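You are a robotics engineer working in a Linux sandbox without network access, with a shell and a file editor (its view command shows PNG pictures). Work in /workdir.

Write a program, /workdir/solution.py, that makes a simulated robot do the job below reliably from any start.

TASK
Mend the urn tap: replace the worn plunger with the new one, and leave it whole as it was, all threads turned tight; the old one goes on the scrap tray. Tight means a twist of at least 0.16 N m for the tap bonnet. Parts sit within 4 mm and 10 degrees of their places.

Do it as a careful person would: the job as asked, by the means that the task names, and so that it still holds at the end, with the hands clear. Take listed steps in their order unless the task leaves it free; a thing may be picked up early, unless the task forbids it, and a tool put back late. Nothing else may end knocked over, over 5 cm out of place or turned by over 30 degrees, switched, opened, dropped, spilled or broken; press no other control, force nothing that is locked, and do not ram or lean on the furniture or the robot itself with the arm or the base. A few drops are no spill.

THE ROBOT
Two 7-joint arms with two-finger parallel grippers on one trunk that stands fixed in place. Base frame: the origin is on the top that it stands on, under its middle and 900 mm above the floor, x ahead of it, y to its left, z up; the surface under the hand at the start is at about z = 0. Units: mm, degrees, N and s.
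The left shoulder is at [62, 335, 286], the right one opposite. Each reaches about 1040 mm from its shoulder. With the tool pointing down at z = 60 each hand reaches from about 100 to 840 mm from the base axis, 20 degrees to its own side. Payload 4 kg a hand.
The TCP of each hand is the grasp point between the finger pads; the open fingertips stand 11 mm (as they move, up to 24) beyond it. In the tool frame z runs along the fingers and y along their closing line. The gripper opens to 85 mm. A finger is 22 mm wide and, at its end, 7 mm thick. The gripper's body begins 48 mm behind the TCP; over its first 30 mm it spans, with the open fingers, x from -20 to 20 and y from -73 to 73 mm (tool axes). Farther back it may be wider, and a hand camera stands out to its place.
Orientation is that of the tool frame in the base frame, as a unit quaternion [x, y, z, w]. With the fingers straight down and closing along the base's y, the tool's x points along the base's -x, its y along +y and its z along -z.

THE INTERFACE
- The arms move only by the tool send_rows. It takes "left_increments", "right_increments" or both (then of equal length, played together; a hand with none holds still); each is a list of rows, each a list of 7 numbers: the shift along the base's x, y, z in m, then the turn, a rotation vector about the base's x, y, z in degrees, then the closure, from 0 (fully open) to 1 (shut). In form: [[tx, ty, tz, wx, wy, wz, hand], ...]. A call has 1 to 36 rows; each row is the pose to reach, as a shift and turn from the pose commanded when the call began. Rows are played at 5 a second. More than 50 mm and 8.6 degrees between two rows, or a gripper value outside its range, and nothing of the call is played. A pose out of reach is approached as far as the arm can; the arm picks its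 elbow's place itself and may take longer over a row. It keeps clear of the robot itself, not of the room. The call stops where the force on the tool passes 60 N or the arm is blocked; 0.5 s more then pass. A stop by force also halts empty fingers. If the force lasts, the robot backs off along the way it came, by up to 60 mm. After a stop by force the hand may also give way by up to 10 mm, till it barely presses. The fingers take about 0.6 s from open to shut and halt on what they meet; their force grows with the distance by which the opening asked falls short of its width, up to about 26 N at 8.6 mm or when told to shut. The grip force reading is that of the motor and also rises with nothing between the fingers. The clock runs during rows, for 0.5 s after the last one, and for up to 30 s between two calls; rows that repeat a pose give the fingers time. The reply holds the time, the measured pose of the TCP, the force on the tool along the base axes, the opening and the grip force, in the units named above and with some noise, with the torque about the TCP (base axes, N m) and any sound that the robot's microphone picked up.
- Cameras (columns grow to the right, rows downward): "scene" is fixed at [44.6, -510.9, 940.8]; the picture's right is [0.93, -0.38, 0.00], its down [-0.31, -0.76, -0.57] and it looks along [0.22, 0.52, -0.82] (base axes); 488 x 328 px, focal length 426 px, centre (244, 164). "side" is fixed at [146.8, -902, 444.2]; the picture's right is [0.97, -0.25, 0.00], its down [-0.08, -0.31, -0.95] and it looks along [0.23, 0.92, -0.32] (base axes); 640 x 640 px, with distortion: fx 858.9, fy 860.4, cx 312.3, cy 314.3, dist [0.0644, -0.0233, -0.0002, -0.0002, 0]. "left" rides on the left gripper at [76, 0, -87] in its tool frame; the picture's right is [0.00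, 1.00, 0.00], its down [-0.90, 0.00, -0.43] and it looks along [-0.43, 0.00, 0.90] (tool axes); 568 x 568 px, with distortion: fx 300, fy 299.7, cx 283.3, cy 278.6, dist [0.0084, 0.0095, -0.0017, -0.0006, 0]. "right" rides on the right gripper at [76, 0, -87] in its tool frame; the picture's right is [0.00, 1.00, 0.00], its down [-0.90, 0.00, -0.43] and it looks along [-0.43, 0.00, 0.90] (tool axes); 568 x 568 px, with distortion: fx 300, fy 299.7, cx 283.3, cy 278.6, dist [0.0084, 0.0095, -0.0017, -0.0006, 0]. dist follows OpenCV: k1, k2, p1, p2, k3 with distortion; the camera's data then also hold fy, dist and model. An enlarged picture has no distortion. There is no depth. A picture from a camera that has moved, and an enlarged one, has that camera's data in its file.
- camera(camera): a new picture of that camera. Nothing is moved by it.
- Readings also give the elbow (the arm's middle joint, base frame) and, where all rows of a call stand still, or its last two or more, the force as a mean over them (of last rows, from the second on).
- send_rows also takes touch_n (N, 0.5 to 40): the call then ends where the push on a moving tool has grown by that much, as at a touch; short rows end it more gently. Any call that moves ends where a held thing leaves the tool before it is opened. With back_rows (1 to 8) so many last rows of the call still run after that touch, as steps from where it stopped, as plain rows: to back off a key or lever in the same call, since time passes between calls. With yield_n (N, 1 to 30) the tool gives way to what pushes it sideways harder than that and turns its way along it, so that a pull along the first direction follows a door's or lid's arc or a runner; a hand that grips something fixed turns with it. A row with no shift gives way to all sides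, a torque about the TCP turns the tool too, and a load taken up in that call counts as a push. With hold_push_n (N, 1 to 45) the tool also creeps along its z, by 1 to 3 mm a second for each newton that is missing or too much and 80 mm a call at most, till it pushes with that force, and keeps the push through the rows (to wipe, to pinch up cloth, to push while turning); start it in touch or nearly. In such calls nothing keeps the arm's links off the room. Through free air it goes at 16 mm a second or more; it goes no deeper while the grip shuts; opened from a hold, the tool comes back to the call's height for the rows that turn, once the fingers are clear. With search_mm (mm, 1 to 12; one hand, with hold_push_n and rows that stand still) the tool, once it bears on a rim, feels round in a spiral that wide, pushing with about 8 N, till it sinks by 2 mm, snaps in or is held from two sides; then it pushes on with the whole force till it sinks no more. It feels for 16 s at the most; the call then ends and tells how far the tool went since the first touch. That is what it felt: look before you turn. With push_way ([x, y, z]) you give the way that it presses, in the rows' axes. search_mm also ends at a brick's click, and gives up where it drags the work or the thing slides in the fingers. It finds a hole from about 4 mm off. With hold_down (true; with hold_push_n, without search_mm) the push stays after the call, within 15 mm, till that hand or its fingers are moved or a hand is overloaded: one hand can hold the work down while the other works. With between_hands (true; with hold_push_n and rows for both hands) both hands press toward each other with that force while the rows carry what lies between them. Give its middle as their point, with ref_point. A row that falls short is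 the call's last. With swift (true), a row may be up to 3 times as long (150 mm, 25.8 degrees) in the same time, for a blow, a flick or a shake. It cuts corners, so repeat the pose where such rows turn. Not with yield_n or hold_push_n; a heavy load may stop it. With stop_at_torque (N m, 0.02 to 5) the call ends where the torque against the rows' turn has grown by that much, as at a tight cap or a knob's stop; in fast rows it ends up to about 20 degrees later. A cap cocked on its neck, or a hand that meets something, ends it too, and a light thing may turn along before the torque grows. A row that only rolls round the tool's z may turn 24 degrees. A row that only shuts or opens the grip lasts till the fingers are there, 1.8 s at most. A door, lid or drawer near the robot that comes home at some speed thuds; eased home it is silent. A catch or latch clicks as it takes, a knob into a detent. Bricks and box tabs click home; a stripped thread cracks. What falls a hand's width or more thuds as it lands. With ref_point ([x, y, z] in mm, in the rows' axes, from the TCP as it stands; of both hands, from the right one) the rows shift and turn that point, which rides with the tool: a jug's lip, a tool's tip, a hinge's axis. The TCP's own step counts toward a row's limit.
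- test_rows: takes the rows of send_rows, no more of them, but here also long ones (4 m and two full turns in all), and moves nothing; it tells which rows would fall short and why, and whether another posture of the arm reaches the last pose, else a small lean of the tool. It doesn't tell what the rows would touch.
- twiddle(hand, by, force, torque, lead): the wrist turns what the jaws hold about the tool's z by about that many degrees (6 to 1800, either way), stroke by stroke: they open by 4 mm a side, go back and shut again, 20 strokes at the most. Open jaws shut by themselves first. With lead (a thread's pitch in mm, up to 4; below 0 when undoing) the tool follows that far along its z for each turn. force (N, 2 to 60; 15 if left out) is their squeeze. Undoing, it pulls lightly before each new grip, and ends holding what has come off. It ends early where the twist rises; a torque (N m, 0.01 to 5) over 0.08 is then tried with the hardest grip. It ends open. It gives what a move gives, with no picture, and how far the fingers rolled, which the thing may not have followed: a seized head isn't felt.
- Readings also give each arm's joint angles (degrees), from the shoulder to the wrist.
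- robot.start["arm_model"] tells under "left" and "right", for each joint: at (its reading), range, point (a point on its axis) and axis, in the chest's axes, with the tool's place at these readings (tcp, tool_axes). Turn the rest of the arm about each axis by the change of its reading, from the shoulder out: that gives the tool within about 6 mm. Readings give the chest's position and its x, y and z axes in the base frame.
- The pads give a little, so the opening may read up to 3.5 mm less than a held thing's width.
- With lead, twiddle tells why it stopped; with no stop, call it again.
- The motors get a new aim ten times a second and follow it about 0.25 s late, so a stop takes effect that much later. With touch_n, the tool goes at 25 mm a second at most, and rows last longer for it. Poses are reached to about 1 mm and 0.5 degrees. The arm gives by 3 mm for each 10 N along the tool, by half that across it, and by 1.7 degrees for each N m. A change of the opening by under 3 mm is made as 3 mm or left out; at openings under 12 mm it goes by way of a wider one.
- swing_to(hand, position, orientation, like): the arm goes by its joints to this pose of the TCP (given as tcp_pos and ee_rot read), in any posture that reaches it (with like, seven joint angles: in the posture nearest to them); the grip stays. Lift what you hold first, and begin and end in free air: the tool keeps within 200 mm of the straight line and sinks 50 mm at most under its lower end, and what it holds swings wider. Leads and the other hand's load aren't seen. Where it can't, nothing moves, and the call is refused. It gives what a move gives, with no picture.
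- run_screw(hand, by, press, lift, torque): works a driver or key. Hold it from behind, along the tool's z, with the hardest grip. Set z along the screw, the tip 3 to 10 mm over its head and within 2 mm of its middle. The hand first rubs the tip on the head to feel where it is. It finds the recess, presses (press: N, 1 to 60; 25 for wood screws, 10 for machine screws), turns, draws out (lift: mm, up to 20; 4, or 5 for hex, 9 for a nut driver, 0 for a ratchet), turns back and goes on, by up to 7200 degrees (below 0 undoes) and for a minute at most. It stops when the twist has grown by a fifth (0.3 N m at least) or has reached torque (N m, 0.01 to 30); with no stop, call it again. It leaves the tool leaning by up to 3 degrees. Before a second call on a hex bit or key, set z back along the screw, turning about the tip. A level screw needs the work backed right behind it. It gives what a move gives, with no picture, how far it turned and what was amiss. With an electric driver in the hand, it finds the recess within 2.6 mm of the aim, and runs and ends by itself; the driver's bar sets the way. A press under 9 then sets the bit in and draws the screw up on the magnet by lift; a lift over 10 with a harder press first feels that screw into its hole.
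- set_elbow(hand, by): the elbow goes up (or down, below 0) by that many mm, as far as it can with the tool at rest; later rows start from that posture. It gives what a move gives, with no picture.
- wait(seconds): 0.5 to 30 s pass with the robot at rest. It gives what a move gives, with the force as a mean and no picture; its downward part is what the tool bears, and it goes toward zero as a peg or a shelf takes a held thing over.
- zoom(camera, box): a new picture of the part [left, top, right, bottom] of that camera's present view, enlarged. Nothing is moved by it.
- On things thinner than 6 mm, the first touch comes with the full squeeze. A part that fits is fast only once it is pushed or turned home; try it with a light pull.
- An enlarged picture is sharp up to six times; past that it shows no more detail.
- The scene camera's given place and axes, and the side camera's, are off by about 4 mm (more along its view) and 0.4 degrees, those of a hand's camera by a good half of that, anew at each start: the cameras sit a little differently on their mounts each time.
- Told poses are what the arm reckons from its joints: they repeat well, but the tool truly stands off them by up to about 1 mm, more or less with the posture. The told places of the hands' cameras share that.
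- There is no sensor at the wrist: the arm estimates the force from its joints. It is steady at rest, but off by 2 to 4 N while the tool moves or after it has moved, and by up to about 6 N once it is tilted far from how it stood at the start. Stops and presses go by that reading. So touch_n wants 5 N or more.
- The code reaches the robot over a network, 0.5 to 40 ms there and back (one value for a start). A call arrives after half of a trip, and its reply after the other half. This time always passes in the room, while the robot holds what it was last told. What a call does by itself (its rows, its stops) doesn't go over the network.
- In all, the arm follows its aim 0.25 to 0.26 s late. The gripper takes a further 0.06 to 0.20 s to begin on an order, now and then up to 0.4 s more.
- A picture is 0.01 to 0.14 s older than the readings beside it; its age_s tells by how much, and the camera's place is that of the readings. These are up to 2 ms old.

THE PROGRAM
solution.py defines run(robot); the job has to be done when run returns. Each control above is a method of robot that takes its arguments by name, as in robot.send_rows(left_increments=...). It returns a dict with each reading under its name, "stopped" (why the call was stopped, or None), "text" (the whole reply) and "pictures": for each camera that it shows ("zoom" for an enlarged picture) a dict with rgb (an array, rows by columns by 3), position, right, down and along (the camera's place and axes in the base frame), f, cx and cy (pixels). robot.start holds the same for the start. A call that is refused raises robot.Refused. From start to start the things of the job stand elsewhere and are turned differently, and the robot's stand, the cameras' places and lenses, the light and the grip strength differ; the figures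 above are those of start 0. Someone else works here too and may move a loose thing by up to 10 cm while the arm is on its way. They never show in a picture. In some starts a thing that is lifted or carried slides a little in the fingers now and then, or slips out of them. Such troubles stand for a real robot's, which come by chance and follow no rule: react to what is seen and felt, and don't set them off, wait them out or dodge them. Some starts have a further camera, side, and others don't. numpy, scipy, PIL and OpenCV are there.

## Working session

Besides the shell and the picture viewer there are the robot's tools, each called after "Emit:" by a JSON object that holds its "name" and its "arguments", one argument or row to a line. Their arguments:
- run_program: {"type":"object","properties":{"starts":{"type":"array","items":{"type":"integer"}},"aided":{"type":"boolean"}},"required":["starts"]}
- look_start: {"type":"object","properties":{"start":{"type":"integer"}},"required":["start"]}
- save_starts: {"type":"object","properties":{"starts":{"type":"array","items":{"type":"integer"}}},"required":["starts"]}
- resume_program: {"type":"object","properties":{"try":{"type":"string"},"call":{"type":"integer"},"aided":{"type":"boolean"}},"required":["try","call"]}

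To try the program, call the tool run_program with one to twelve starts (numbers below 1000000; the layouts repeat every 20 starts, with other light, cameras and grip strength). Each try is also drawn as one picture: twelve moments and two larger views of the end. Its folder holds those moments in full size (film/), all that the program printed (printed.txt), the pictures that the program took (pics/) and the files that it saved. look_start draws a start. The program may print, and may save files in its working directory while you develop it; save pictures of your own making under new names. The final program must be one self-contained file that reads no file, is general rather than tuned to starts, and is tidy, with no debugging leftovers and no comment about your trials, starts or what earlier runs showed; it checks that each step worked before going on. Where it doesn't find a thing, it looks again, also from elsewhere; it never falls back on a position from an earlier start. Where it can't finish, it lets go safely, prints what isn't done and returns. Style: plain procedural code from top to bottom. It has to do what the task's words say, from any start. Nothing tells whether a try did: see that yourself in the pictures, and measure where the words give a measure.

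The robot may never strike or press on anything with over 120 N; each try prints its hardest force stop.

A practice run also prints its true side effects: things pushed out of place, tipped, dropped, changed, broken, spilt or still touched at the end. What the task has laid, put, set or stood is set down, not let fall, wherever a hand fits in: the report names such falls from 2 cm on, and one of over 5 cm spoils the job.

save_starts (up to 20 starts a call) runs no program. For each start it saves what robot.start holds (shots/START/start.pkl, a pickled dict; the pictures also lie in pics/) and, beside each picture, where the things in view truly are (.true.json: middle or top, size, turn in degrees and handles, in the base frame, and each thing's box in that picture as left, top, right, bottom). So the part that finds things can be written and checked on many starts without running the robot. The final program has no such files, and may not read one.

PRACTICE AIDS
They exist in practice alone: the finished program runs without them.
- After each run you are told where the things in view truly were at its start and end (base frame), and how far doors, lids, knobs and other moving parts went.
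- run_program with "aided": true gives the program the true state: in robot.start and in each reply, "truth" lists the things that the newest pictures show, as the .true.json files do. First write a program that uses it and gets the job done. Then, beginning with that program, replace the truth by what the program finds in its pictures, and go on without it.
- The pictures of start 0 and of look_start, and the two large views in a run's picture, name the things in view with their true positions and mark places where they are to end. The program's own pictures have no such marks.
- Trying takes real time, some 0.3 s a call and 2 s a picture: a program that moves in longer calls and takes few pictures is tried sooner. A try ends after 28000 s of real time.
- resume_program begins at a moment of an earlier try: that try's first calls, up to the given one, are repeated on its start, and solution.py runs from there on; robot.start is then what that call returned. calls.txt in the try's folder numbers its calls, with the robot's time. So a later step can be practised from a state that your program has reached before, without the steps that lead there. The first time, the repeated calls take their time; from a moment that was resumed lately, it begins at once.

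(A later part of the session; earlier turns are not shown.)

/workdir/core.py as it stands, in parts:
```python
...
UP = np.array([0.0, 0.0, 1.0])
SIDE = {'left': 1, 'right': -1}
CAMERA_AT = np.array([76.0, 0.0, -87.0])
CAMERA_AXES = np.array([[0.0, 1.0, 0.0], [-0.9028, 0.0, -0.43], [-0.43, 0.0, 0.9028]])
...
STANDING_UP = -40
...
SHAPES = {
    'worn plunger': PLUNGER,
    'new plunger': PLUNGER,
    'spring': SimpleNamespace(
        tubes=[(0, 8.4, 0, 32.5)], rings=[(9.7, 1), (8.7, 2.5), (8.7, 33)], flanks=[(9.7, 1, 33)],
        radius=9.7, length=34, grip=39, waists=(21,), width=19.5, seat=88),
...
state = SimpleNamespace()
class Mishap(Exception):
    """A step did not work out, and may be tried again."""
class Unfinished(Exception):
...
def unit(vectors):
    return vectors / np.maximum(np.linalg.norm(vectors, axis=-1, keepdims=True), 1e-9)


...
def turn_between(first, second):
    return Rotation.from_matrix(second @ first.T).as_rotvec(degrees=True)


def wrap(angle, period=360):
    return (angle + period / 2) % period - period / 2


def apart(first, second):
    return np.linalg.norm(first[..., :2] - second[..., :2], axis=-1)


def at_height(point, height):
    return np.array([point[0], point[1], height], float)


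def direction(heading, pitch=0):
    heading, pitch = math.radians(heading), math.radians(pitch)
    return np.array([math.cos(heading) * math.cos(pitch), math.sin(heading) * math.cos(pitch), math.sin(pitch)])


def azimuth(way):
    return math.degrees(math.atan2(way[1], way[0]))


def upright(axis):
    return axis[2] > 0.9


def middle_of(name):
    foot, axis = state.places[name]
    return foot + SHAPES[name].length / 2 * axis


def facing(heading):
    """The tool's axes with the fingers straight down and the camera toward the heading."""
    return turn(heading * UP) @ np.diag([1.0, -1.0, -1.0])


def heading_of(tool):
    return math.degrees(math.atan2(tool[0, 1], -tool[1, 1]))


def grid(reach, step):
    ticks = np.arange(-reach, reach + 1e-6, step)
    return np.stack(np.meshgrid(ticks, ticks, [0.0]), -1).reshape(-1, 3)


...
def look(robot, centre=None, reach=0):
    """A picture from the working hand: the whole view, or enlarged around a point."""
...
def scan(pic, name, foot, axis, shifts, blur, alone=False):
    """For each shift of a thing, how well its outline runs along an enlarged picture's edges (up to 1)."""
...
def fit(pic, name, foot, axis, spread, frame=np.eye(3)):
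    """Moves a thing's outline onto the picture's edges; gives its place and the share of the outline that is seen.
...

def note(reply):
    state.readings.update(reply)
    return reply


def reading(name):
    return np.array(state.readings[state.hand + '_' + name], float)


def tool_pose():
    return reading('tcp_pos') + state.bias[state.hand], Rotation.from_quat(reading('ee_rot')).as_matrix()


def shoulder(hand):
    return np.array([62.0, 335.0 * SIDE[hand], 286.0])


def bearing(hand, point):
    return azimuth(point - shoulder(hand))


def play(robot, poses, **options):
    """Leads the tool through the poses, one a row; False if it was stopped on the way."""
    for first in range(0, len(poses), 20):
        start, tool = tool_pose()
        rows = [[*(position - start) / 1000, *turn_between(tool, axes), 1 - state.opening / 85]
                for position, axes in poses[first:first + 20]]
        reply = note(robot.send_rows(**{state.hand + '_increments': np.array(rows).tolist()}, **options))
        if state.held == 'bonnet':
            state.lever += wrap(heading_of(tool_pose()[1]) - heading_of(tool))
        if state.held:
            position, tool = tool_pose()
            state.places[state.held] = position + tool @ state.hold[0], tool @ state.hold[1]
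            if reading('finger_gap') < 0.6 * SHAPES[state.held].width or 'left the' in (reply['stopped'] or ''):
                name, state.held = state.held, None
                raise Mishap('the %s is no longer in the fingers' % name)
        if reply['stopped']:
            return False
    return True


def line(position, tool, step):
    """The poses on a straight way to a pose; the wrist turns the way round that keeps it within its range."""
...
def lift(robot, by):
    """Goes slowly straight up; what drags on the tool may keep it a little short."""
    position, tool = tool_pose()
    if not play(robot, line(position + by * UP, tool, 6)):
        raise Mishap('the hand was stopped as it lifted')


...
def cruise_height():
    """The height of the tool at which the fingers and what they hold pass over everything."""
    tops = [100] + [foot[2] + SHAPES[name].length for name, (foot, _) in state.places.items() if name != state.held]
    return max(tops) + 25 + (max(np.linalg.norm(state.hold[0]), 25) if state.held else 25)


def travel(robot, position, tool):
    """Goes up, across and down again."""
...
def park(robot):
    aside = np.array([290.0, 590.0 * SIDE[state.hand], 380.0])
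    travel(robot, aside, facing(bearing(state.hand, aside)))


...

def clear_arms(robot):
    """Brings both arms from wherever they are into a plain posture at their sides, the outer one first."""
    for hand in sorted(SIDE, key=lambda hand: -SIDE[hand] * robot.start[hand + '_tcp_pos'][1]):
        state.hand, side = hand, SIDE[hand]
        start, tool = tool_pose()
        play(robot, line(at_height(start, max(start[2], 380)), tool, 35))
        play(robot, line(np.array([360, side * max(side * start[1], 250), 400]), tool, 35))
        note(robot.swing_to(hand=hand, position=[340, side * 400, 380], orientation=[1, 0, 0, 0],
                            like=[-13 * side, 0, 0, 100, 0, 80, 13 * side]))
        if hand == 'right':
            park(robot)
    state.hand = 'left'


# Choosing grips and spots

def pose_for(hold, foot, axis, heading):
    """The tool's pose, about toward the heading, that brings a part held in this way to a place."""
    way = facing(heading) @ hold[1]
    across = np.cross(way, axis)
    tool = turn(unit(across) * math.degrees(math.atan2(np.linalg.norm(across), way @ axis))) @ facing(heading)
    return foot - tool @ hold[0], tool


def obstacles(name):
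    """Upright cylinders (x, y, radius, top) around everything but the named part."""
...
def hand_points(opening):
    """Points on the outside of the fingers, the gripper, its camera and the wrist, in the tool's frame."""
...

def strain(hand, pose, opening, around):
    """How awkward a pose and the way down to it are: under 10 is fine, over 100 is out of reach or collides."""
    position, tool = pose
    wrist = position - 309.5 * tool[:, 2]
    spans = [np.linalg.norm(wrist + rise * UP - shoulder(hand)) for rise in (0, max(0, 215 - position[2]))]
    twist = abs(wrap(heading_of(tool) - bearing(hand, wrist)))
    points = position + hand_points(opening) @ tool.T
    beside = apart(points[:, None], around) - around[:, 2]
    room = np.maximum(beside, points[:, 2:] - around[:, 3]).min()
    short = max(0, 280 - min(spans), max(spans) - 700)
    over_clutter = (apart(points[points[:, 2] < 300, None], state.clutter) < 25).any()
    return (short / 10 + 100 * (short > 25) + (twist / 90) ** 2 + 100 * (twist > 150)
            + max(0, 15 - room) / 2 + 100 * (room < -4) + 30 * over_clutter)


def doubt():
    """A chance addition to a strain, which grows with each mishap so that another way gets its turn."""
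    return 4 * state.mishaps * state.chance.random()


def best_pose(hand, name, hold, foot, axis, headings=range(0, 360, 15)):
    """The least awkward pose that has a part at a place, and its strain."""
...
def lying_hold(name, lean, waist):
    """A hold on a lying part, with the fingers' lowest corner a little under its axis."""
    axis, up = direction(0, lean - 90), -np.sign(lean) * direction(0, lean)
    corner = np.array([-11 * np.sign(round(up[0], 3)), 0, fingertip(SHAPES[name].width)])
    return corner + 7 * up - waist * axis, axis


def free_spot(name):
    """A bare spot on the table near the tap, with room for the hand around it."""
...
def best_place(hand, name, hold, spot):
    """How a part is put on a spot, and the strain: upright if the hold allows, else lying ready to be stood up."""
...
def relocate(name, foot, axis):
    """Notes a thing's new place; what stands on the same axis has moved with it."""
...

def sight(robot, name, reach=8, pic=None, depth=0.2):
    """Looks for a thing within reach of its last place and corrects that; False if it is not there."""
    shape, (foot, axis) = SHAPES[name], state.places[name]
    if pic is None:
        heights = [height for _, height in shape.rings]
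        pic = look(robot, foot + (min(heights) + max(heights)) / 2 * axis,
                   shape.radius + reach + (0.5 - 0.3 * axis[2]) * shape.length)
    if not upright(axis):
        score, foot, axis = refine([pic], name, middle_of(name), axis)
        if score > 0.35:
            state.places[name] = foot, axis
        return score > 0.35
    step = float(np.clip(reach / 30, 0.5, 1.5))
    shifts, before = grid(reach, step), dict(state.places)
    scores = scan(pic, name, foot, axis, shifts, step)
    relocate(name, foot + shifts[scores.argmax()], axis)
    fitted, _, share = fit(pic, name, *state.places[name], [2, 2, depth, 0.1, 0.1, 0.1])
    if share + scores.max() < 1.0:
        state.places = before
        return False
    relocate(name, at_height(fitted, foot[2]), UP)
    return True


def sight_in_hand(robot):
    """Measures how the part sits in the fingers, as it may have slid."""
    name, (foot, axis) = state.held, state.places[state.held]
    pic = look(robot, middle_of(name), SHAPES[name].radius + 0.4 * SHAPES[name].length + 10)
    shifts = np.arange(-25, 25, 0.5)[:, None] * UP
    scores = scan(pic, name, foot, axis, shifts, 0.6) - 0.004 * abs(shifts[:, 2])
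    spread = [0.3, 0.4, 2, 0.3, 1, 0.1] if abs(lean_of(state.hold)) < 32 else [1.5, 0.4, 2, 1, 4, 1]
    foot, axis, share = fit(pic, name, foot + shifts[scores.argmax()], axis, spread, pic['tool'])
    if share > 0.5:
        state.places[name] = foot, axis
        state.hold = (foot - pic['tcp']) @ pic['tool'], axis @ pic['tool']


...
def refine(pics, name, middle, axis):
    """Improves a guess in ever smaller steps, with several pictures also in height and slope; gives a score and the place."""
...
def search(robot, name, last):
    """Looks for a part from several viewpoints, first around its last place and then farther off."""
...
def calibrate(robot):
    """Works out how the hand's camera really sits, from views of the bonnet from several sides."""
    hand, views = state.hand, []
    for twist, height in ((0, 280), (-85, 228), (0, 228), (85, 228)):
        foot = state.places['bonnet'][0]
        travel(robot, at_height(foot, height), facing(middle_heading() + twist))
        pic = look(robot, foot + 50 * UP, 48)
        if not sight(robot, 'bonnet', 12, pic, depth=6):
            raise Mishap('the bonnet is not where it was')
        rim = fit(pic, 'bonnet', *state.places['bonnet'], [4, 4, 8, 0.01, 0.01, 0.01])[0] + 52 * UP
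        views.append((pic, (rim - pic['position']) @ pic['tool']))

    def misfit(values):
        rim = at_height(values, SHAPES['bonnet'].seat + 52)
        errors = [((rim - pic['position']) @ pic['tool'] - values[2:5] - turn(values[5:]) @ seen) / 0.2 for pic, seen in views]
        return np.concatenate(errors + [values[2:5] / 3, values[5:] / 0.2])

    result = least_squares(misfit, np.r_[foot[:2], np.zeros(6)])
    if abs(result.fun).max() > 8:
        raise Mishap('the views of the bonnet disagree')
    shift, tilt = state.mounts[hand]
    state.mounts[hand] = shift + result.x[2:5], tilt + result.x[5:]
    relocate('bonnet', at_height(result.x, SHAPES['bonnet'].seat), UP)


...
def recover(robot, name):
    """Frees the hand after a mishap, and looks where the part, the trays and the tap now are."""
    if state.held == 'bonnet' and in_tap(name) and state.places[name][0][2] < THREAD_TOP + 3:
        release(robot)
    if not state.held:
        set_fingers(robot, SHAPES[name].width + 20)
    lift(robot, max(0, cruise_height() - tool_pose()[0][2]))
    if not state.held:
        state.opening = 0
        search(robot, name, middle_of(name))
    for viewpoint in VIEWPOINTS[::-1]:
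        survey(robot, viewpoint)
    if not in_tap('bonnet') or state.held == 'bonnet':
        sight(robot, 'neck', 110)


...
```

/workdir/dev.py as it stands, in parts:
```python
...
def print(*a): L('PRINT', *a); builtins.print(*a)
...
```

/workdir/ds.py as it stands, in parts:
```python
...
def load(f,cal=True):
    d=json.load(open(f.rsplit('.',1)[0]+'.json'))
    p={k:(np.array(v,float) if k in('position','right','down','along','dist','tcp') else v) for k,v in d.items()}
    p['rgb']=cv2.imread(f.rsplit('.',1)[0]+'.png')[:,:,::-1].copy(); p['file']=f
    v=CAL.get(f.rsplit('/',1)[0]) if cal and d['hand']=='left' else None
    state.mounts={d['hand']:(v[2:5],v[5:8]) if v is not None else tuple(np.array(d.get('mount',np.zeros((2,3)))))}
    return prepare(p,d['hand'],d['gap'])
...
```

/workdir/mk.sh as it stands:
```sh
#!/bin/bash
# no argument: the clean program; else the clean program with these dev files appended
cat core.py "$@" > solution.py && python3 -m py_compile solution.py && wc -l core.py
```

View /workdir/runs/021_start110/film.png

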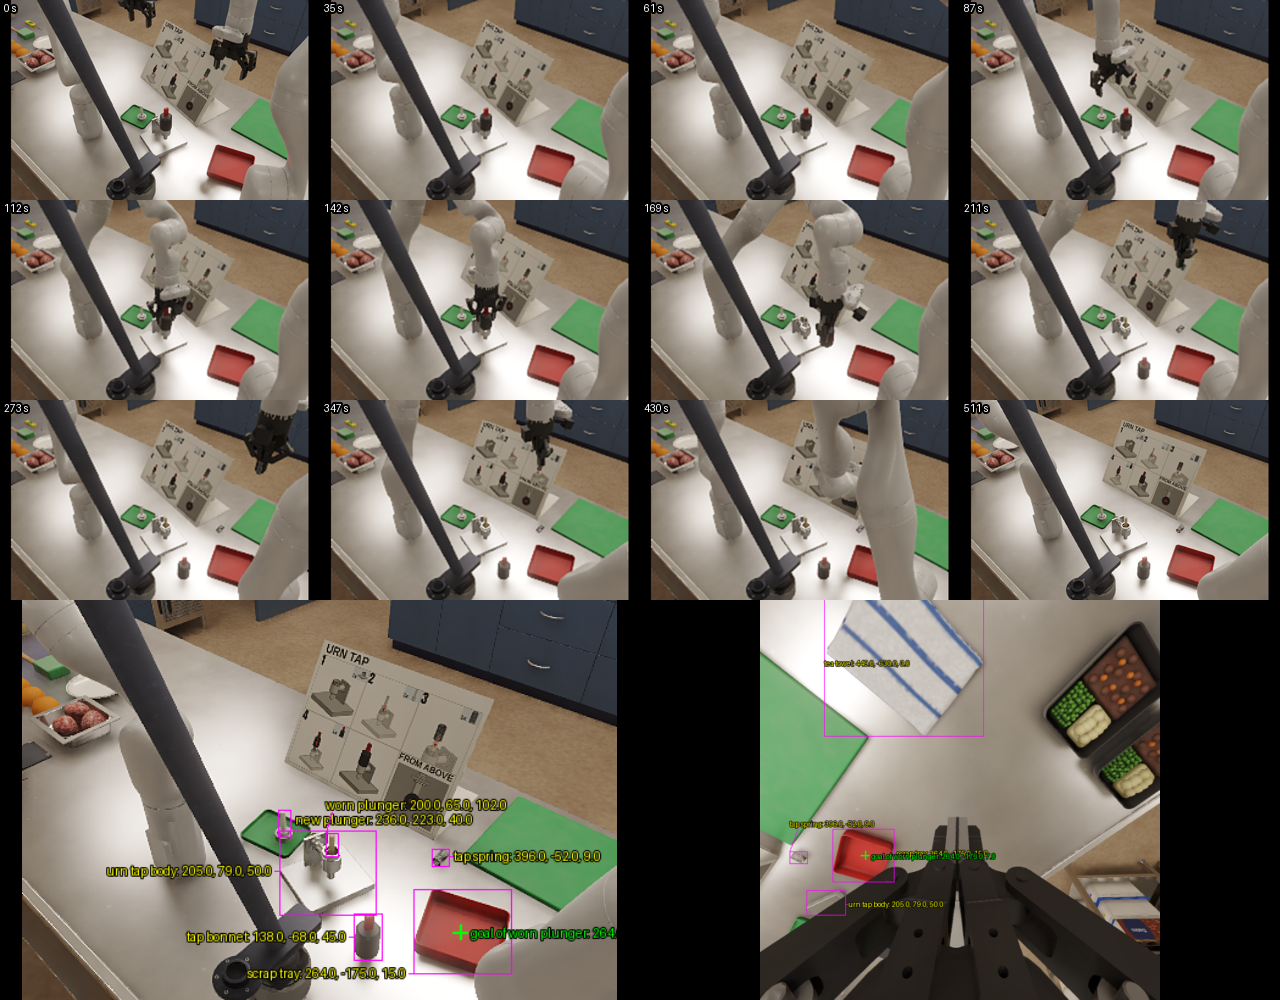

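```bash
cd /workdir && sed -n '146,153p' runs/021_start110/calls.txt | cut -c1-420; grep "stop \|MISHAP\|choose" runs/021_start110/log.txt | sed -n '6,30p' | cut -c1-260; python3 - <<'EOF'
import pickle,glob
s=pickle.load(open(sorted(glob.glob('shots/*/start.pkl'))[0],'rb'))
import json; print(json.dumps(s['arm_model']['right'])[:1500])
EOF
grep -l "test_rows" runs/*/calls.txt | head -3
```

```text
146 235.6 s zoom
147 240.8 s send_rows
148 244.9 s send_rows
149 250.7 s send_rows
150 251.4 s send_rows
151 252.1 s send_rows
152 253.2 s send_rows
153 257.1 s send_rows
151 252.1 !! MISHAP the hand does not reach there
173 282.3 choose spring right hold [ 7.86  0.   35.76] -40
177 291.2 !! MISHAP the hand does not reach there
199 321.1 choose spring left hold [ 7.86  0.   35.76] -40
203 335.5    stop send_rows [413.9, -49.7, 75.9] F [-0.5, -0.3, -0.6] g 32.8 stopped in row 4 (left hand): the force on the tool passed its limit at 60 N (the readings are from after the stop); the commanded  
203 335.5 !! MISHAP the hand was stopped on its way
227 370.8 choose spring left hold [ 7.86  0.   35.76] -40
230 379.8    stop send_rows [411.3, -50.5, 76.5] F [-0.6, -0.2, -0.2] g 32.8 stopped in row 4 (left hand): the arm was blocked; the commanded pose is now the measured one  
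230 379.8 !! MISHAP the hand was stopped on its way
253 413.4 choose spring right hold [ 7.86  0.   35.76] -40
258 425.3 !! MISHAP the hand does not reach there
280 457.6 choose spring left hold [ 7.86  0.   35.76] -40
285 471.6 !! MISHAP the hand does not reach there
293 482.4 !! MISHAP the hand does not reach there
298 487.1 !! MISHAP the hand does not reach there
303 491.8 !! MISHAP the hand does not reach there
308 496.5 !! MISHAP the hand does not reach there
313 501.1 !! MISHAP the hand does not reach there
318 505.8 !! MISHAP the hand does not reach there
{"at": [-46.15, 32.06, -82.58, 88.3, 31.71, 87.4, 143.36], "range": [[-175.0, 175.0], [-126.0, 126.0], [-175.0, 175.0], [2.0, 145.0], [-175.0, 175.0], [-117.0, 117.0], [-175.0, 175.0]], "point": [[60.0, -330.0, -128.3], [56.1, -333.7, 0.0], [128.9, -418.7, 178.3], [203.1, -494.8, 360.0], [367.1, -366.0, 354.3], [451.9, -302.7, 349.7], [451.9, -302.2, 182.3]], "axis": [[0.0, 0.0, 1.0], [0.7212, 0.6928, 0.0], [-0.3677, 0.3827, -0.8475], [-0.489, 0.6956, 0.5263], [-0.8015, -0.5964, 0.0434], [-0.5969, 0.8023, 0.0014], [-0.0008, -0.0023, 1.0]], "slides": [false, false, false, false, false, false, false], "tcp": [452.0, -301.8, 40.2], "tool_axes": [[-1.0, 0.0, -0.0008], [0.0, 1.0, 0.0023], [0.0008, 0.0023, -1.0]]}
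runs/014_start3/calls.txt
```

```bash
cd /workdir && cat > exp1.py <<'EOF'

def run(robot):
    np.set_printoptions(suppress=True, precision=1, linewidth=200)
    s = robot.start
    print(s['text'][:1500])
    for cam in ('scene', 'side'):
        try: cv2.imwrite('x_%s.png' % cam, robot.camera(camera=cam)['pictures'][cam]['rgb'][:, :, ::-1])
        except Exception as e: print(e)
    r = robot.test_rows(left_increments=[[0, 0, -0.05, 0, 0, 0, 0.6]]); print({k: v for k, v in r.items() if k != 'pictures'})
    r = robot.test_rows(left_increments=[[0, 0, 0.05, 0, 0, 0, 0.6], [-0.2, 0, 0.05, 0, 0, 0, 0.6], [0.9, 0, 0.05, 0, 0, 0, 0.6]]); print({k: v for k, v in r.items() if k != 'pictures'})
EOF
./mk.sh exp1.py
```

```text
1126 core.py
```

Emit:
{"name": "resume_program", "arguments": {
  "try": "021_start110",
  "call": 203
}}

```text
start 110: the program ran to its end; ended at 336 s after 4 calls; force stops 1, the hardest at 60 N; side effects: none; picture: runs/022_start110/film.png
truly, at the start (base frame, mm): urn tap body middle [205.0, 79.0, 50.0], turned -19.0 degrees; new plunger middle [236.0, 223.0, 40.0], turned -81.0 degrees; tap bonnet middle [200.0, 65.0, 135.0], turned -19.0 degrees; scrap tray middle [264.0, -175.0, 15.0], turned -162.0 degrees; urn tap leaflet middle [486.0, 209.0, 133.0], turned -104.0 degrees; spares tray middle [233.0, 242.0, 9.0], turned -81.0 degrees; chopping board middle [550.0, -270.0, 7.0], turned 90.0 degrees
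truly, at the end (base frame, mm): urn tap body middle [205.0, 79.0, 50.0], turned -19.0 degrees; new plunger middle [236.0, 223.0, 40.0], turned -81.0 degrees; tap spring middle [396.0, -52.0, 9.0], turned -89.0 degrees; tap bonnet middle [138.0, -68.0, 45.0], turned -34.0 degrees; worn plunger middle [200.0, 65.0, 102.0], turned -19.0 degrees; scrap tray middle [264.0, -175.0, 15.0], turned -162.0 degrees; urn tap leaflet middle [526.0, 197.0, 133.0], turned -89.0 degrees; chopping board middle [550.0, -270.0, 7.0], turned 90.0 degrees; spares tray middle [233.0, 242.0, 9.0], turned -81.0 degrees; tea towel middle [449.0, -630.0, 3.0], its own corners [[561.0, -721.0, 1.0], [562.0, -714.0, 3.0], [553.0, -716.0, 5.0], [551.0, -719.0, 6.0]], 26% lying open
time: 335.5
left_tcp_pos: [413.6, -49.6, 75.9]
left_ee_rot: [-0.002, 0.906, -0.001, -0.423]
left_contact_force: [-0.5, -0.3, -0.6]
left_moment: [-0.13, -0.04, -0.03]
left_finger_gap: 32.8
left_gripper_force: 0.0
left_joint angles: [24.1, 80.0, -37.2, 33.9, 3.5, 109.3, 134.3]
left_elbow: [440.0, 167.1, 362.9]
right_tcp_pos: [290.0, -589.7, 380.0]
right_ee_rot: [0.912, -0.41, -0.003, -0.001]
right_contact_force: [1.2, 1.4, -0.2]
right_moment: [-0.12, -0.04, -0.09]
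right_finger_gap: 0.0
right_gripper_force: 26.1
right_joint angles: [-108.4, 23.0, -87.0, 86.5, 22.9, 92.5, -25.9]
right_elbow: [-0.9, -477.1, 675.9]
left joints allow a turn about the tool's z of: [50.0, -330.0]
the left forearm leant on something, up to 7 N
chest position: [-0.1, 0.1, 286.0]
chest axes: [[1.0, 0.0, 0.0], [0.0, 1.0, 0.0], [0.0, 0.0, 1.0]]
stops so far: 1, the hardest at 60 N
stopped in row 4 (left hand): the force on the tool passed its limit at 60 N (the readings are from after the stop); the commanded pose is now the measured one
{'stopped': None, 'text': 'every row is in reach', 'every row is in reach': ''}
{'stopped': None, 'text': 'left hand would fall short: row 3 (row 3: joint 6 at its end (1 is at the shoulder); short by 876.0 mm and 2.0 degrees; no clear posture reaches the last pose from here)', 'left hand would fall short': 'row 3 (row 3: joint 6 at its end (1 is at the shoulder); short by 876.0 mm and 2.0 degrees; no clear posture reaches the last pose from here)'}
```

```bash
cd /workdir && cat > exp2.py <<'EOF'

import json
def run(robot):
    vars(state).update(readings=dict(robot.start), hand='left', opening=85, held=None, hold=None,
        bias={hand: np.zeros(3) for hand in SIDE}, places={})
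    clear_arms(robot)
    travel(robot, np.array([330., 0, 380]), facing(0))
    out = []
    start, first = tool_pose()
    hold = lying_hold('spring', STANDING_UP, 21)
    for x in (150, 250, 350, 450):
        for y in (-200, -80, 40, 160, 280):
            for h in range(0, 360, 30):
                for kind in ('pick', 'place'):
                    if kind == 'pick': pos, tool = pose_for(hold, np.array([x, y, 10.]), direction(h), h + 180)
                    else: pos, tool = pose_for(hold, np.array([x, y, 0.]), UP, h)
                    poses = line(at_height(pos, 215), tool, 35)
                    poses = poses[::-3][::-1] + [(pos, tool)]
                    rows = [[*(p - start) / 1000, *turn_between(first, a), 0.5] for p, a in poses]
                    try: t = robot.test_rows(left_increments=np.array(rows).tolist())['text']
                    except robot.Refused as e: t = 'REF ' + str(e)
                    out.append([x, y, h, kind, pos.tolist(), tool.tolist(), len(rows), t])
    json.dump(out, open('map.json', 'w'))
EOF
./mk.sh exp2.py
```

```text
1126 core.py
```

Emit:
{"name": "run_program", "arguments": {
  "starts": [110],
  "aided": true
}}

```text
start 110: the program ran to its end; ended at 35 s after 488 calls; force stops 0; side effects: none; picture: runs/023_start110/film.png
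truly, at the start (base frame, mm): urn tap body middle [205.0, 79.0, 50.0], turned -19.0 degrees; new plunger middle [236.0, 223.0, 40.0], turned -81.0 degrees; tap bonnet middle [200.0, 65.0, 135.0], turned -19.0 degrees; scrap tray middle [264.0, -175.0, 15.0], turned -162.0 degrees; urn tap leaflet middle [486.0, 209.0, 133.0], turned -104.0 degrees; spares tray middle [233.0, 242.0, 9.0], turned -81.0 degrees; chopping board middle [550.0, -270.0, 7.0], turned 90.0 degrees
truly, at the end (base frame, mm): urn tap body middle [205.0, 79.0, 50.0], turned -19.0 degrees; new plunger middle [236.0, 223.0, 40.0], turned -81.0 degrees; tap bonnet middle [200.0, 65.0, 135.0], turned -19.0 degrees; scrap tray middle [264.0, -175.0, 15.0], turned -162.0 degrees; urn tap leaflet middle [486.0, 209.0, 133.0], turned -104.0 degrees; tea towel middle [449.0, -630.0, 3.0], its own corners [[561.0, -721.0, 1.0], [562.0, -714.0, 3.0], [553.0, -716.0, 5.0], [551.0, -719.0, 6.0]], 26% lying open
```

```bash
cd /workdir && cat > t21.py <<'EOF'
import json,re,collections,numpy as np
from core import *
M=json.load(open('runs/023_start110/map.json'))
def code(t):
    if 'every row' in t: return '.'
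    m=re.search(r'joint (\d)',t)
    c=m.group(1) if m else ('S' if 'itself' in t or 'clear of' in t else '?')
    return c
seen=collections.Counter(re.sub(r'[\d.]+ (mm|degrees)','',re.sub(r'rows? [\d, to]+','row',m[-1]))[:230] for m in M)
for k,v in seen.most_common(14): print(v,k)
for kind in ('pick','place'):
    print(kind,'tool z azimuth 0..330')
    for x in (450,350,250,150):
        row=[]
        for y in (280,160,40,-80,-200):
            ms=sorted([m for m in M if m[:2]==[x,y] and m[3]==kind],key=lambda m:round(azimuth(np.array(m[5])[:,2]))%360)
            row.append(''.join(code(m[-1]) for m in ms))
        print(x,'  '.join(row))
EOF
python3 t21.py
```

```text
273 every row is in reach
22 left hand would fall short: row(row: joint 6 at its end (1 is at the shoulder); short by  and ; another posture of the arm reaches the last pose)
20 left hand would fall short: row(row: the arm would meet the robot's body; short by  and ; another posture of the arm reaches the last pose)
14 left hand would fall short: row(row: joint 6 at its end (1 is at the shoulder); short by  and ; no clear posture reaches the last pose from here)
12 left hand would fall short: row(row: joint 4 at its end (1 is at the shoulder); short by  and ; no clear posture reaches the last pose from here)
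9 left hand would fall short: row(row: joint 6, 7 at its end (1 is at the shoulder); short by  and ; another posture of the arm reaches the last pose)
7 left hand would fall short: row(row: the arm would meet the robot's body; short by  and ; no clear posture reaches the last pose from here)
4 left hand would fall short: row(row: joint 6 at its end (1 is at the shoulder); short by  and ; no clear posture reaches the last pose from here; it does with the tool turned by [-15.0, -26.0, 0.0] degrees about the base axes)
3 left hand would fall short: row(row: the arm would meet the other arm; short by  and ; another posture of the arm reaches the last pose)
3 left hand would fall short: row(row: joint 6 at its end (1 is at the shoulder); short by  and ; no clear posture reaches the last pose from here; it does with the tool turned by [-26.0, -15.0, 0.0] degrees about the base axes)
3 left hand would fall short: row(row: joint 4 at its end (1 is at the shoulder); short by  and ; no clear posture reaches the last pose from here; it does with the tool turned by [8.0, -5.0, 12.0] degrees about the base axes)
3 left hand would fall short: row(row: joint 4 at its end (1 is at the shoulder); short by  and ; no clear posture reaches the last pose from here; it does with the tool turned by [10.0, 0.0, 12.0] degrees about the base axes)
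2 left hand would fall short: row(row: the arm would meet the other arm; short by  and ; no clear posture reaches the last pose from here; it does with the tool turned by [-10.0, -6.0, -10.0] degrees about the base axes)
2 left hand would fall short: row(row: the arm would meet the other arm; short by  and ; no clear posture reaches the last pose from here)
pick tool z azimuth 0..330
450 44...66....4  4....66....4  ....666....4  ...6666.....  ..666644....
350 44.........4  4.........44  6...666...44  ...6666.....  .?66666.....
250 44........44  4?.......444  ?....66..444  ..?6666...4?  .??6666.....
150 ???.....?444  .?.......444  ???......444  ?.??666..44?  ????666...??
place tool z azimuth 0..330
450 4..........4  ...........4  ?...66......  ?..6666....?  6666666....?
350 44........44  4.........44  ?.........44  ?..666.....?  ??66666....?
250 44........44  4........444  ?........444  ?.?.6......?  ??6666....??
150 ???.....????  4?......4444  ??......4444  ?.??.....4??  ??666.....??
```

```bash
cd /workdir && cat > t22.py <<'EOF'
import json,re,collections,numpy as np
from core import *
M=json.load(open('runs/023_start110/map.json'))
S=shoulder('left')
def elbow(w):
    span=np.linalg.norm(w-S); way=(w-S)/span; along=(span**2+421**2-314.5**2)/(2*span)
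    return S+along*way+math.sqrt(max(421**2-along**2,0))*unit(UP-way[2]*way)
rows=[]
for x,y,h,kind,pos,tool,n,t in M:
    pos,tool=np.array(pos),np.array(tool); f=[]
    for p in (pos,at_height(pos,215)):
        w=p-309.5*tool[:,2]; e=elbow(w)
        pts=np.vstack([np.linspace(e,w,6),np.linspace(w,p,6)])
        f.append((np.linalg.norm(w-S),math.degrees(math.acos(unit(w-e)@tool[:,2])),apart(pts,np.zeros(3)).min(),apart(pts,shoulder('right')).min(),apart(pts[6:],S).min()))
    f=np.array(f); w=pos-309.5*tool[:,2]
    tw=abs(wrap(heading_of(tool)-bearing('left',w)))
    why='ok' if 'every' in t else re.search(r'\(row \d+: ([^;(]*)',t).group(1)[:32]
    rows.append((why,f[:,0].min(),f[:,0].max(),f[:,1].max(),f[:,2].min(),f[:,3].min(),f[:,4].min(),tw,x,y,h,kind,t))
def passes(r,lo=280,b=105,m=190,o=230,s=230,tw=150): return r[1]>lo and r[2]<700 and r[3]<b and r[4]>m and r[5]>o and r[6]>s and r[7]<tw
for kw in ({},dict(b=100),dict(m=160),dict(m=140,s=0,o=0),dict(m=160,s=0),dict(b=110,m=160,s=0)):
    P=[r for r in rows if passes(r,**kw)]; print(kw,len(P),collections.Counter(r[0] for r in P))
for r in rows:
    if passes(r,b=110,m=140,s=0,o=0) and r[0]!='ok': print(r[0],np.round(r[1:8]),r[8:12],re.search(r'short by [^;]*',r[-1]).group(0))
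EOF
python3 t22.py
```

```text
{} 123 Counter({'ok': 118, 'joint 6, 7 at its end ': 2, "the arm would meet the robot's b": 2, 'joint 6 at its end ': 1})
{'b': 100} 114 Counter({'ok': 110, 'joint 6, 7 at its end ': 2, "the arm would meet the robot's b": 2})
{'m': 160} 145 Counter({'ok': 138, "the arm would meet the robot's b": 4, 'joint 6, 7 at its end ': 2, 'joint 6 at its end ': 1})
{'m': 140, 's': 0, 'o': 0} 179 Counter({'ok': 169, 'joint 6 at its end ': 4, "the arm would meet the robot's b": 4, 'joint 6, 7 at its end ': 2})
{'m': 160, 's': 0} 164 Counter({'ok': 157, "the arm would meet the robot's b": 4, 'joint 6, 7 at its end ': 2, 'joint 6 at its end ': 1})
{'b': 110, 'm': 160, 's': 0} 173 Counter({'ok': 166, "the arm would meet the robot's b": 4, 'joint 6, 7 at its end ': 2, 'joint 6 at its end ': 1})
joint 6 at its end  [646. 656. 100. 260. 181. 548. 124.] (150, -200, 0, 'pick') short by 13.0 mm and 118.0 degrees
joint 6, 7 at its end  [551. 563.  93. 199. 282. 432. 131.] (150, -80, 0, 'pick') short by 3.0 mm and 32.0 degrees
joint 6 at its end  [621. 631. 104. 294. 337. 470. 138.] (250, -80, 0, 'pick') short by 6.0 mm and 76.0 degrees
joint 6, 7 at its end  [548. 559.  99. 285. 435. 368. 147.] (250, 40, 0, 'pick') short by 1.0 mm and 5.0 degrees
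the arm would meet the robot's b [324. 363.  37. 164. 365. 323. 138.] (350, -80, 150, 'place') short by 1.0 mm and 16.0 degrees
the arm would meet the robot's b [472. 500.  28. 199. 315. 472. 145.] (450, -200, 150, 'place') short by 2.0 mm and 20.0 degrees
joint 6 at its end  [562. 586.  58. 162. 219. 562. 108.] (450, -200, 180, 'place') short by 26.0 mm and 253.0 degrees
joint 6 at its end  [674. 694.  91. 171. 201. 657.  77.] (450, -200, 210, 'place') short by 6.0 mm and 3.0 degrees
the arm would meet the robot's b [450. 479.  47. 186. 308. 449. 113.] (450, -80, 180, 'place') short by 2.0 mm and 22.0 degrees
the arm would meet the robot's b [342. 380.  38. 222. 413. 342. 120.] (450, 40, 180, 'place') short by 0.0 mm and 4.0 degrees
```

```bash
cd /workdir && python3 - <<'EOF'
s=open('core.py').read()
a=s.index('def strain('); b=s.index('def doubt(')
s=s[:a]+'''def arm_points(hand, position, tool):
    """Points along the forearm and the wrist's link, with the elbow as high as it goes."""
    wrist = position - WRIST_LENGTH * tool[:, 2]
    span, way = np.linalg.norm(wrist - shoulder(hand)), unit(wrist - shoulder(hand))
    along = min((span ** 2 + UPPER_ARM ** 2 - FOREARM ** 2) / (2 * span), UPPER_ARM)
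    elbow = shoulder(hand) + along * way + math.sqrt(UPPER_ARM ** 2 - along ** 2) * unit(UP - way[2] * way)
    return np.linspace(elbow, wrist, 7), np.linspace(wrist, position, 7)[:4]


def reach_strain(hand, position, tool):
    """How near a pose is to the ends of the arm's joints and to its trunk."""
    elbow, wrist = arm_points(hand, position, tool)[0][[0, -1]]
    span, tilt = np.linalg.norm(wrist - shoulder(hand)), np.linalg.norm(tool[:2, 2])
    twist = abs(wrap(heading_of(tool) - bearing(hand, wrist)))
    bend = math.degrees(math.acos(unit(wrist - elbow) @ tool[:, 2]))
    short = max(0, 280 - span, span - 700, 3 * (bend - 98), 130 + 130 * tilt - np.linalg.norm(wrist[:2]))
    return short / 10 + 100 * (short > 25) + (twist / 90) ** 2 + 100 * (twist > 150 - 55 * tilt)


def strain(hand, pose, opening, around):
    """How awkward a pose and the way down to it are: under 10 is fine, over 100 is out of reach or collides."""
    position, tool = pose
    points, arm = position + hand_points(opening) @ tool.T, np.vstack(arm_points(hand, *pose))
    beside = apart(points[:, None], around) - around[:, 2]
    room = np.maximum(beside, points[:, 2:] - around[:, 3]).min()
    hand_over_clutter = (apart(points[points[:, 2] < 300, None], state.clutter) < 25).any()
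    arm_over_clutter = (apart(arm[(arm[:, 2] < 345) & (apart(arm, position) > 110), None], state.clutter) < 75).any()
    return (max(reach_strain(hand, at_height(position, height), tool) for height in (position[2], max(position[2], 215)))
            + max(0, 15 - room) / 2 + 100 * (room < -4) + 30 * hand_over_clutter + 200 * arm_over_clutter)


'''+s[b:]
s=s.replace('''CAMERA_AT = np''','''UPPER_ARM = 421
FOREARM = 314.5
WRIST_LENGTH = 309.5
CAMERA_AT = np''',1)

a=s.index('def clear_arms('); b=s.index('# Choosing grips and spots')
s=s[:a]+'''def straighten(robot):
    """Brings the working arm from wherever it is into a plain posture at its side."""
    side, (start, tool) = SIDE[state.hand], tool_pose()
    play(robot, line(at_height(start, max(start[2], 380)), tool, 35))
    play(robot, line(np.array([360, side * max(side * start[1], 250), 400]), tool, 35))
    note(robot.swing_to(hand=state.hand, position=[340, side * 400, 380], orientation=[1, 0, 0, 0],
                        like=[-13 * side, 0, 0, 100, 0, 80, 13 * side]))


def clear_arms(robot):
    """Straightens both arms, the outer one first, and leaves the work to the left one."""
    for state.hand in sorted(SIDE, key=lambda hand: -SIDE[hand] * robot.start[hand + '_tcp_pos'][1]):
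        straighten(robot)
        if state.hand == 'right':
            park(robot)
    state.hand = 'left'


'''+s[b:]

s=s.replace('''def note(reply):
    state.readings.update(reply)
    return reply
''','''def note(reply):
    """Takes in the readings of a reply; a held part has moved with the tool, unless it has left the fingers."""
    heading = heading_of(tool_pose()[1])
    state.readings.update(reply)
    if state.held:
        name, (position, tool) = state.held, tool_pose()
        state.places[name] = position + tool @ state.hold[0], tool @ state.hold[1]
        state.lever += wrap(heading_of(tool) - heading) if name == 'bonnet' else 0
        if reading('finger_gap') < 0.6 * SHAPES[name].width or 'left the tool' in (reply['stopped'] or ''):
            state.held = None
            raise Mishap('the %s is no longer in the fingers' % name)
    return reply
''')
old=s[s.index("        reply = note(robot.send_rows("):s.index("            return False\n    return True\n\n\ndef line(")]
s=s.replace(old,'''        if note(robot.send_rows(**{state.hand + '_increments': np.array(rows).tolist()}, **options))['stopped']:
''')

old=s[s.index("def sight(robot"):s.index("def sight_in_hand(")]
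s=s.replace(old,'''def match(pic, name, reach, depth):
    """Fits an upright thing into a picture, within reach of its place; gives its foot, or None if it is not there."""
    foot, before, step = state.places[name][0], dict(state.places), float(np.clip(reach / 30, 0.5, 1.5))
    shifts = grid(reach, step)
    scores = scan(pic, name, foot, UP, shifts, step)
    relocate(name, foot + shifts[scores.argmax()], UP)
    foot, _, share = fit(pic, name, *state.places[name], [2, 2, depth, 0.1, 0.1, 0.1])
    state.places = before
    return foot if share + scores.max() > 1.0 else None


def sight(robot, name, reach=8, depth=0.2):
    """Looks for a thing within reach of its last place and corrects that; False if it is not there."""
    shape, (foot, axis) = SHAPES[name], state.places[name]
    heights = [height for _, height in shape.rings]
    pic = look(robot, foot + (min(heights) + max(heights)) / 2 * axis, shape.radius + reach + (0.5 - 0.3 * axis[2]) * shape.length)
    if not upright(axis):
        score, foot, axis = refine([pic], name, middle_of(name), axis)
        if score > 0.35:
            state.places[name] = foot, axis
        return score > 0.35
    seen = match(pic, name, reach, depth)
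    if seen is not None:
        relocate(name, at_height(seen, foot[2]), UP)
    return seen is not None


''')
old=s[s.index("        if not sight(robot, 'bonnet', 12, pic, depth=6):"):s.index("    def misfit(values):")]
s=s.replace(old,'''        seen = match(pic, 'bonnet', 12, 6)
        if seen is None:
            raise Mishap('the bonnet is not where it was')
        rim = fit(pic, 'bonnet', seen, UP, [4, 4, 8, 0.01, 0.01, 0.01])[0] + 52 * UP
        views.append((pic, (rim - pic['position']) @ pic['tool']))

''')
s=s.replace('''    lift(robot, max(0, cruise_height() - tool_pose()[0][2]))
    if not state.held:
''','''    lift(robot, np.clip(cruise_height() - tool_pose()[0][2], 0, 60))
    straighten(robot)
    if not state.held:
''')
open('core.py','w').write(s)
EOF
cat > t23.py <<'EOF'
import json,re,collections,numpy as np
from core import *
M=json.load(open('runs/023_start110/map.json'))
C=collections.Counter()
for x,y,h,kind,pos,tool,n,t in M:
    pos,tool=np.array(pos),np.array(tool)
    c=max(reach_strain('left',p,tool) for p in (pos,at_height(pos,215)))
    C[c<100,'every' in t]+=1
    if c<100 and 'every' not in t: print(x,y,h,kind,round(c,1),t[28:150])
print(C)
EOF
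python3 t23.py; cat t12.py | head -40; sed -n '/^def calibrate/,/^def read_lever/p' core.py
```

```text
150 -200 180 place 1.0 row 8, 9 (row 8: the arm would meet the other arm; short by 17.0 mm and 10.0 degrees; another posture of the arm reaches t
150 -200 210 place 1.5 row 5, 6, 7, 8 (row 5: the arm would meet the other arm; short by 4.0 mm and 2.0 degrees; no clear posture reaches the las
150 -80 240 place 1.8 row 6, 7 (row 6: the arm would meet the other arm; short by 24.0 mm and 12.0 degrees; no clear posture reaches the last po
250 -200 180 place 2.0 row 9 (row 9: the arm would meet the other arm; short by 32.0 mm and 330.0 degrees; another posture of the arm reaches the
250 -200 210 place 0.4 row 6, 7, 8 (row 6: the arm would meet the other arm; short by 17.0 mm and 10.0 degrees; no clear posture reaches the last
250 -80 240 place 1.2 row 7 (row 7: the arm would meet the other arm; short by 67.0 mm and 0.0 degrees; no clear posture reaches the last pose f
350 -200 180 place 1.2 row 9, 10 (row 9: the arm would meet the robot's body; short by 4.0 mm and 47.0 degrees; another posture of the arm reache
350 -200 210 place 0.6 row 8 (row 8: the arm would meet the other arm; short by 61.0 mm and 0.0 degrees; no clear posture reaches the last pose f
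450 -200 180 place 1.4 row 9, 10 (row 9: joint 6 at its end (1 is at the shoulder); short by 26.0 mm and 253.0 degrees; another posture of the ar
450 -200 210 place 0.7 row 4, 5 (row 4: joint 6 at its end (1 is at the shoulder); short by 6.0 mm and 3.0 degrees; another posture of the arm re
450 -80 180 place 1.6 row 9, 10 (row 9: the arm would meet the robot's body; short by 2.0 mm and 22.0 degrees; another posture of the arm reache
Counter({(np.False_, False): 196, (np.False_, True): 142, (np.True_, True): 131, (np.True_, False): 11})
from ds import *
import time
# offline planning smoke test
rng=np.random.default_rng(1)
for run in sorted(glob.glob('runs/019*'))[:8]:
    p=load(run+'/p001.png',False); T={t['name']:t for t in p['truth']}
    vars(state).update(hand='left',held=None,trays={},mishaps=0,chance=np.random.default_rng(0),bracket=T['urn tap body']['yaw']+90)
    for tray, colour, height, area in (('scrap', is_red, 30, 130 * 140), ('spares', is_green, 18, 120 * 100)):
        for corners in patches(p, colour, height / 2, 0.8 * area, 1.5 * area): state.trays[tray] = corners, height
    state.busy,seen=busy_cells(p); state.bare=seen&~state.busy
    b=np.array(T['tap bonnet']['centre']); n=at_height(np.array(T['new plunger']['centre']),4) if 'new plunger' in T else np.array([250,250,4.])
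    state.places={'neck':(at_height(b,0),UP),'worn plunger':(at_height(b,66),UP),'spring':(at_height(b,88),UP),'new plunger':(n,UP),'holder':(n,UP)}
    if 'scrap' not in state.trays: print(run,'no scrap'); continue
    note_clutter(); t0=time.time()
    state.places['bonnet']=free_spot('bonnet'),UP
    out=[run[-3:],len(state.clutter),state.places['bonnet'][0][:2],free_spot('spring')[:2]]
    for name,goal in (('spring','table'),('worn plunger','scrap tray'),('new plunger','tap'),('bonnet','tap')):
        h,hold=choose_grip(name,goal); out.append(h[0]+'%d'%round(lean_of(hold)))
    out.append('| lying')
    for name in ('spring','new plunger','bonnet')*2:
        old=state.places[name]; way=direction(rng.uniform(0,360)); c=at_height(b,SHAPES[name].radius)+rng.uniform(90,150)*direction(rng.uniform(0,360))
        state.places[name]=c-way*SHAPES[name].length/2,way
        try: h,hold=choose_grip(name,'tap'); out.append(h[0]+'%d'%round(lean_of(hold)))
        except Mishap as e: out.append('X%s'%c[:2].round())
        state.places[name]=old
    print(*out,'%.1fs'%(time.time()-t0))
def calibrate(robot):
    """Works out how the hand's camera really sits, from views of the bonnet from several sides."""
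    hand, views = state.hand, []
    for twist, height in ((0, 280), (-85, 228), (0, 228), (85, 228)):
        foot = state.places['bonnet'][0]
        travel(robot, at_height(foot, height), facing(middle_heading() + twist))
        pic = look(robot, foot + 50 * UP, 48)
        seen = match(pic, 'bonnet', 12, 6)
        if seen is None:
            raise Mishap('the bonnet is not where it was')
        rim = fit(pic, 'bonnet', seen, UP, [4, 4, 8, 0.01, 0.01, 0.01])[0] + 52 * UP
        views.append((pic, (rim - pic['position']) @ pic['tool']))

    def misfit(values):
        rim = at_height(values, SHAPES['bonnet'].seat + 52)
        errors = [((rim - pic['position']) @ pic['tool'] - values[2:5] - turn(values[5:]) @ seen) / 0.2 for pic, seen in views]
        return np.concatenate(errors + [values[2:5] / 3, values[5:] / 0.2])

    result = least_squares(misfit, np.r_[foot[:2], np.zeros(6)])
    if abs(result.fun).max() > 8:
        raise Mishap('the views of the bonnet disagree')
    shift, tilt = state.mounts[hand]
    state.mounts[hand] = shift + result.x[2:5], tilt + result.x[5:]
    relocate('bonnet', at_height(result.x, SHAPES['bonnet'].seat), UP)


def read_lever(robot):
```

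```bash
cd /workdir && python3 - <<'EOF'
s=open('core.py').read()
s=s.replace('''    short = max(0, 280 - span, span - 700, 3 * (bend - 98), 130 + 130 * tilt - np.linalg.norm(wrist[:2]))
''','''    short = max(0, 280 - span, span - 700, 3 * (bend - 98),
                130 + 130 * tilt - np.linalg.norm(wrist[:2]), 560 * tilt - 330 - SIDE[hand] * wrist[1])
''')
s=s.replace('''and to its trunk."""''','''to the trunk and to the other arm."""''').replace("arm's joints to the trunk","arm's joints, to the trunk")
s=s.replace("seen = match(pic, 'bonnet', 12, 6)","seen = match(pic, 'bonnet', 15, 6)")
open('core.py','w').write(s)
EOF
python3 t23.py; python3 t12.py; ./mk.sh dev.py
```

```text
Counter({(np.False_, False): 207, (np.False_, True): 197, (np.True_, True): 76})
140 62 [370. -30.] [154.  68.] l0 l0 l0 l0 | lying r-90 l90 l90 l90 r-90 l-90 5.4s
142 147 [308. -52.] [132.  94.] r0 l0 l0 l0 | lying l-40 X[275. -71.] X[ 28. -91.] X[255. -76.] l90 l90 5.7s
145 185 [296.  94.] [284. -36.] l0 l0 r0 r0 | lying X[24. 92.] l90 l90 r-90 X[ 85. -66.] l90 5.7s
148 193 [ 158. -122.] [ 362. -124.] l0 l0 r0 l0 | lying r90 r90 l-90 l-90 r90 l90 5.7s
151 210 [368. 244.] [348. -16.] l0 l0 r0 r0 | lying l90 l90 r-90 X[312. 259.] r-90 X[234. 230.] 6.0s
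154 255 [270.   8.] [148. -34.] l0 l0 r0 l0 | lying X[ 86. 180.] r90 X[ 72. 206.] X[ 49. 173.] X[213.   0.] X[207. 235.] 6.2s
155 155 [142. -58.] [354.  72.] l0 r-12 l0 l0 | lying r90 l90 l-90 X[160. -46.] l90 r90 5.6s
159 65 [186. 166.] [310. -64.] l0 r0 l0 r0 | lying r90 X[ 74. -39.] X[ 205. -121.] l90 r-90 X[239.  87.] 4.9s
1155 core.py
```

```bash
cd /workdir && python3 - <<'EOF'
t=open('t12.py').read()
t=t.replace("""        except Mishap as e: out.append('X%s'%c[:2].round())""","""        except Mishap as e:
            sp=free_spot(name); A=obstacles(name); k=(apart(c,A)-A[:,2]).argmin()
            out.append('\\n    X%s %s near %s d%.0f spot %s '%(c[:2].round(),name,A[k].round(),(apart(c,A)-A[:,2]).min(),sp[:2])+str([(h[0],l,round(best_pose(h,name,lying_hold(name,l,SHAPES[name].waists[0]),*state.places[name])[1]),round(best_place(h,name,lying_hold(name,l,SHAPES[name].waists[0]),sp)[1])) for h in SIDE for l in (-90,90)]))""")
open('t12.py','w').write(t)
EOF
python3 t12.py | grep "   X" | cut -c1-220
```

```text
    X[275. -71.] new plunger near [308. -52.  21.   1.] d17 spot [132.  94.] [('l', -90, 112, 128), ('l', 90, 216, 24), ('r', -90, 114, 23), ('r', 90, 113, 25)] 
    X[ 28. -91.] bonnet near [  0.   0.  80. 140.] d15 spot [308. -52.] [('l', -90, 267, 18), ('l', 90, 266, 18), ('r', -90, 266, 18), ('r', 90, 267, 17)] 
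    X[255. -76.] spring near [221. -79.  12.  19.] d22 spot [132.  94.] [('l', -90, 111, 128), ('l', 90, 214, 24), ('r', -90, 113, 23), ('r', 90, 111, 25)] l90 l90 6.6s
    X[24. 92.] spring near [  0.   0.  80. 140.] d15 spot [284. -36.] [('l', -90, 258, 125), ('l', 90, 259, 24), ('r', -90, 259, 24), ('r', 90, 259, 26)] l90 l90 r-90 
    X[ 85. -66.] new plunger near [  0.   0.  80. 140.] d28 spot [284. -36.] [('l', -90, 148, 124), ('l', 90, 151, 23), ('r', -90, 151, 23), ('r', 90, 148, 25)] l90 6.4s
    X[312. 259.] spring near [368. 244.  21.   1.] d37 spot [348. -16.] [('l', -90, 115, 26), ('l', 90, 115, 18), ('r', -90, 216, 24), ('r', 90, 113, 20)] r-90 
    X[234. 230.] bonnet near [235. 248.   3.  18.] d16 spot [368. 244.] [('l', -90, 113, 57), ('l', 90, 113, 58), ('r', -90, 109, 57), ('r', 90, 5, 133)] 6.6s
    X[ 86. 180.] spring near [113. 145.  12.  19.] d33 spot [148. -34.] [('l', -90, 362, 21), ('l', 90, 147, 23), ('r', -90, 148, 124), ('r', 90, 139, 21)] r90 
    X[ 72. 206.] bonnet near [ 62. 335.  85. 500.] d44 spot [270.   8.] [('l', -90, 256, 124), ('l', 90, 258, 125), ('r', -90, 144, 125), ('r', 90, 143, 124)] 
    X[ 49. 173.] spring near [103. 133.  12.  19.] d55 spot [148. -34.] [('l', -90, 363, 21), ('l', 90, 150, 23), ('r', -90, 149, 124), ('r', 90, 143, 21)] 
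    X[213.   0.] new plunger near [270.   8.  21.   1.] d37 spot [148. -34.] [('l', -90, 215, 21), ('l', 90, 112, 23), ('r', -90, 112, 124), ('r', 90, 113, 21)] 
    X[207. 235.] bonnet near [199. 271.   3.  18.] d34 spot [270.   8.] [('l', -90, 117, 124), ('l', 90, 323, 125), ('r', -90, 10, 125), ('r', 90, 111, 124)] 8.3s
    X[160. -46.] spring near [142. -58.  21.   1.] d1 spot [354.  72.] [('l', -90, 116, 18), ('l', 90, 149, 21), ('r', -90, 116, 20), ('r', 90, 147, 18)] l90 r90 5.8s
    X[ 74. -39.] new plunger near [  0.   0.  80. 140.] d3 spot [310. -64.] [('l', -90, 263, 16), ('l', 90, 366, 16), ('r', -90, 366, 16), ('r', 90, 263, 16)] 
    X[ 205. -121.] bonnet near [198. -69.  12.  19.] d41 spot [186. 166.] [('l', -90, 38, 224), ('l', 90, 36, 225), ('r', -90, 39, 120), ('r', 90, 38, 117)] l90 r-90 
    X[239.  87.] bonnet near [224.  45.  12.  19.] d33 spot [186. 166.] [('l', -90, 8, 224), ('l', 90, 10, 225), ('r', -90, 9, 120), ('r', 90, 10, 117)] 5.9s
```

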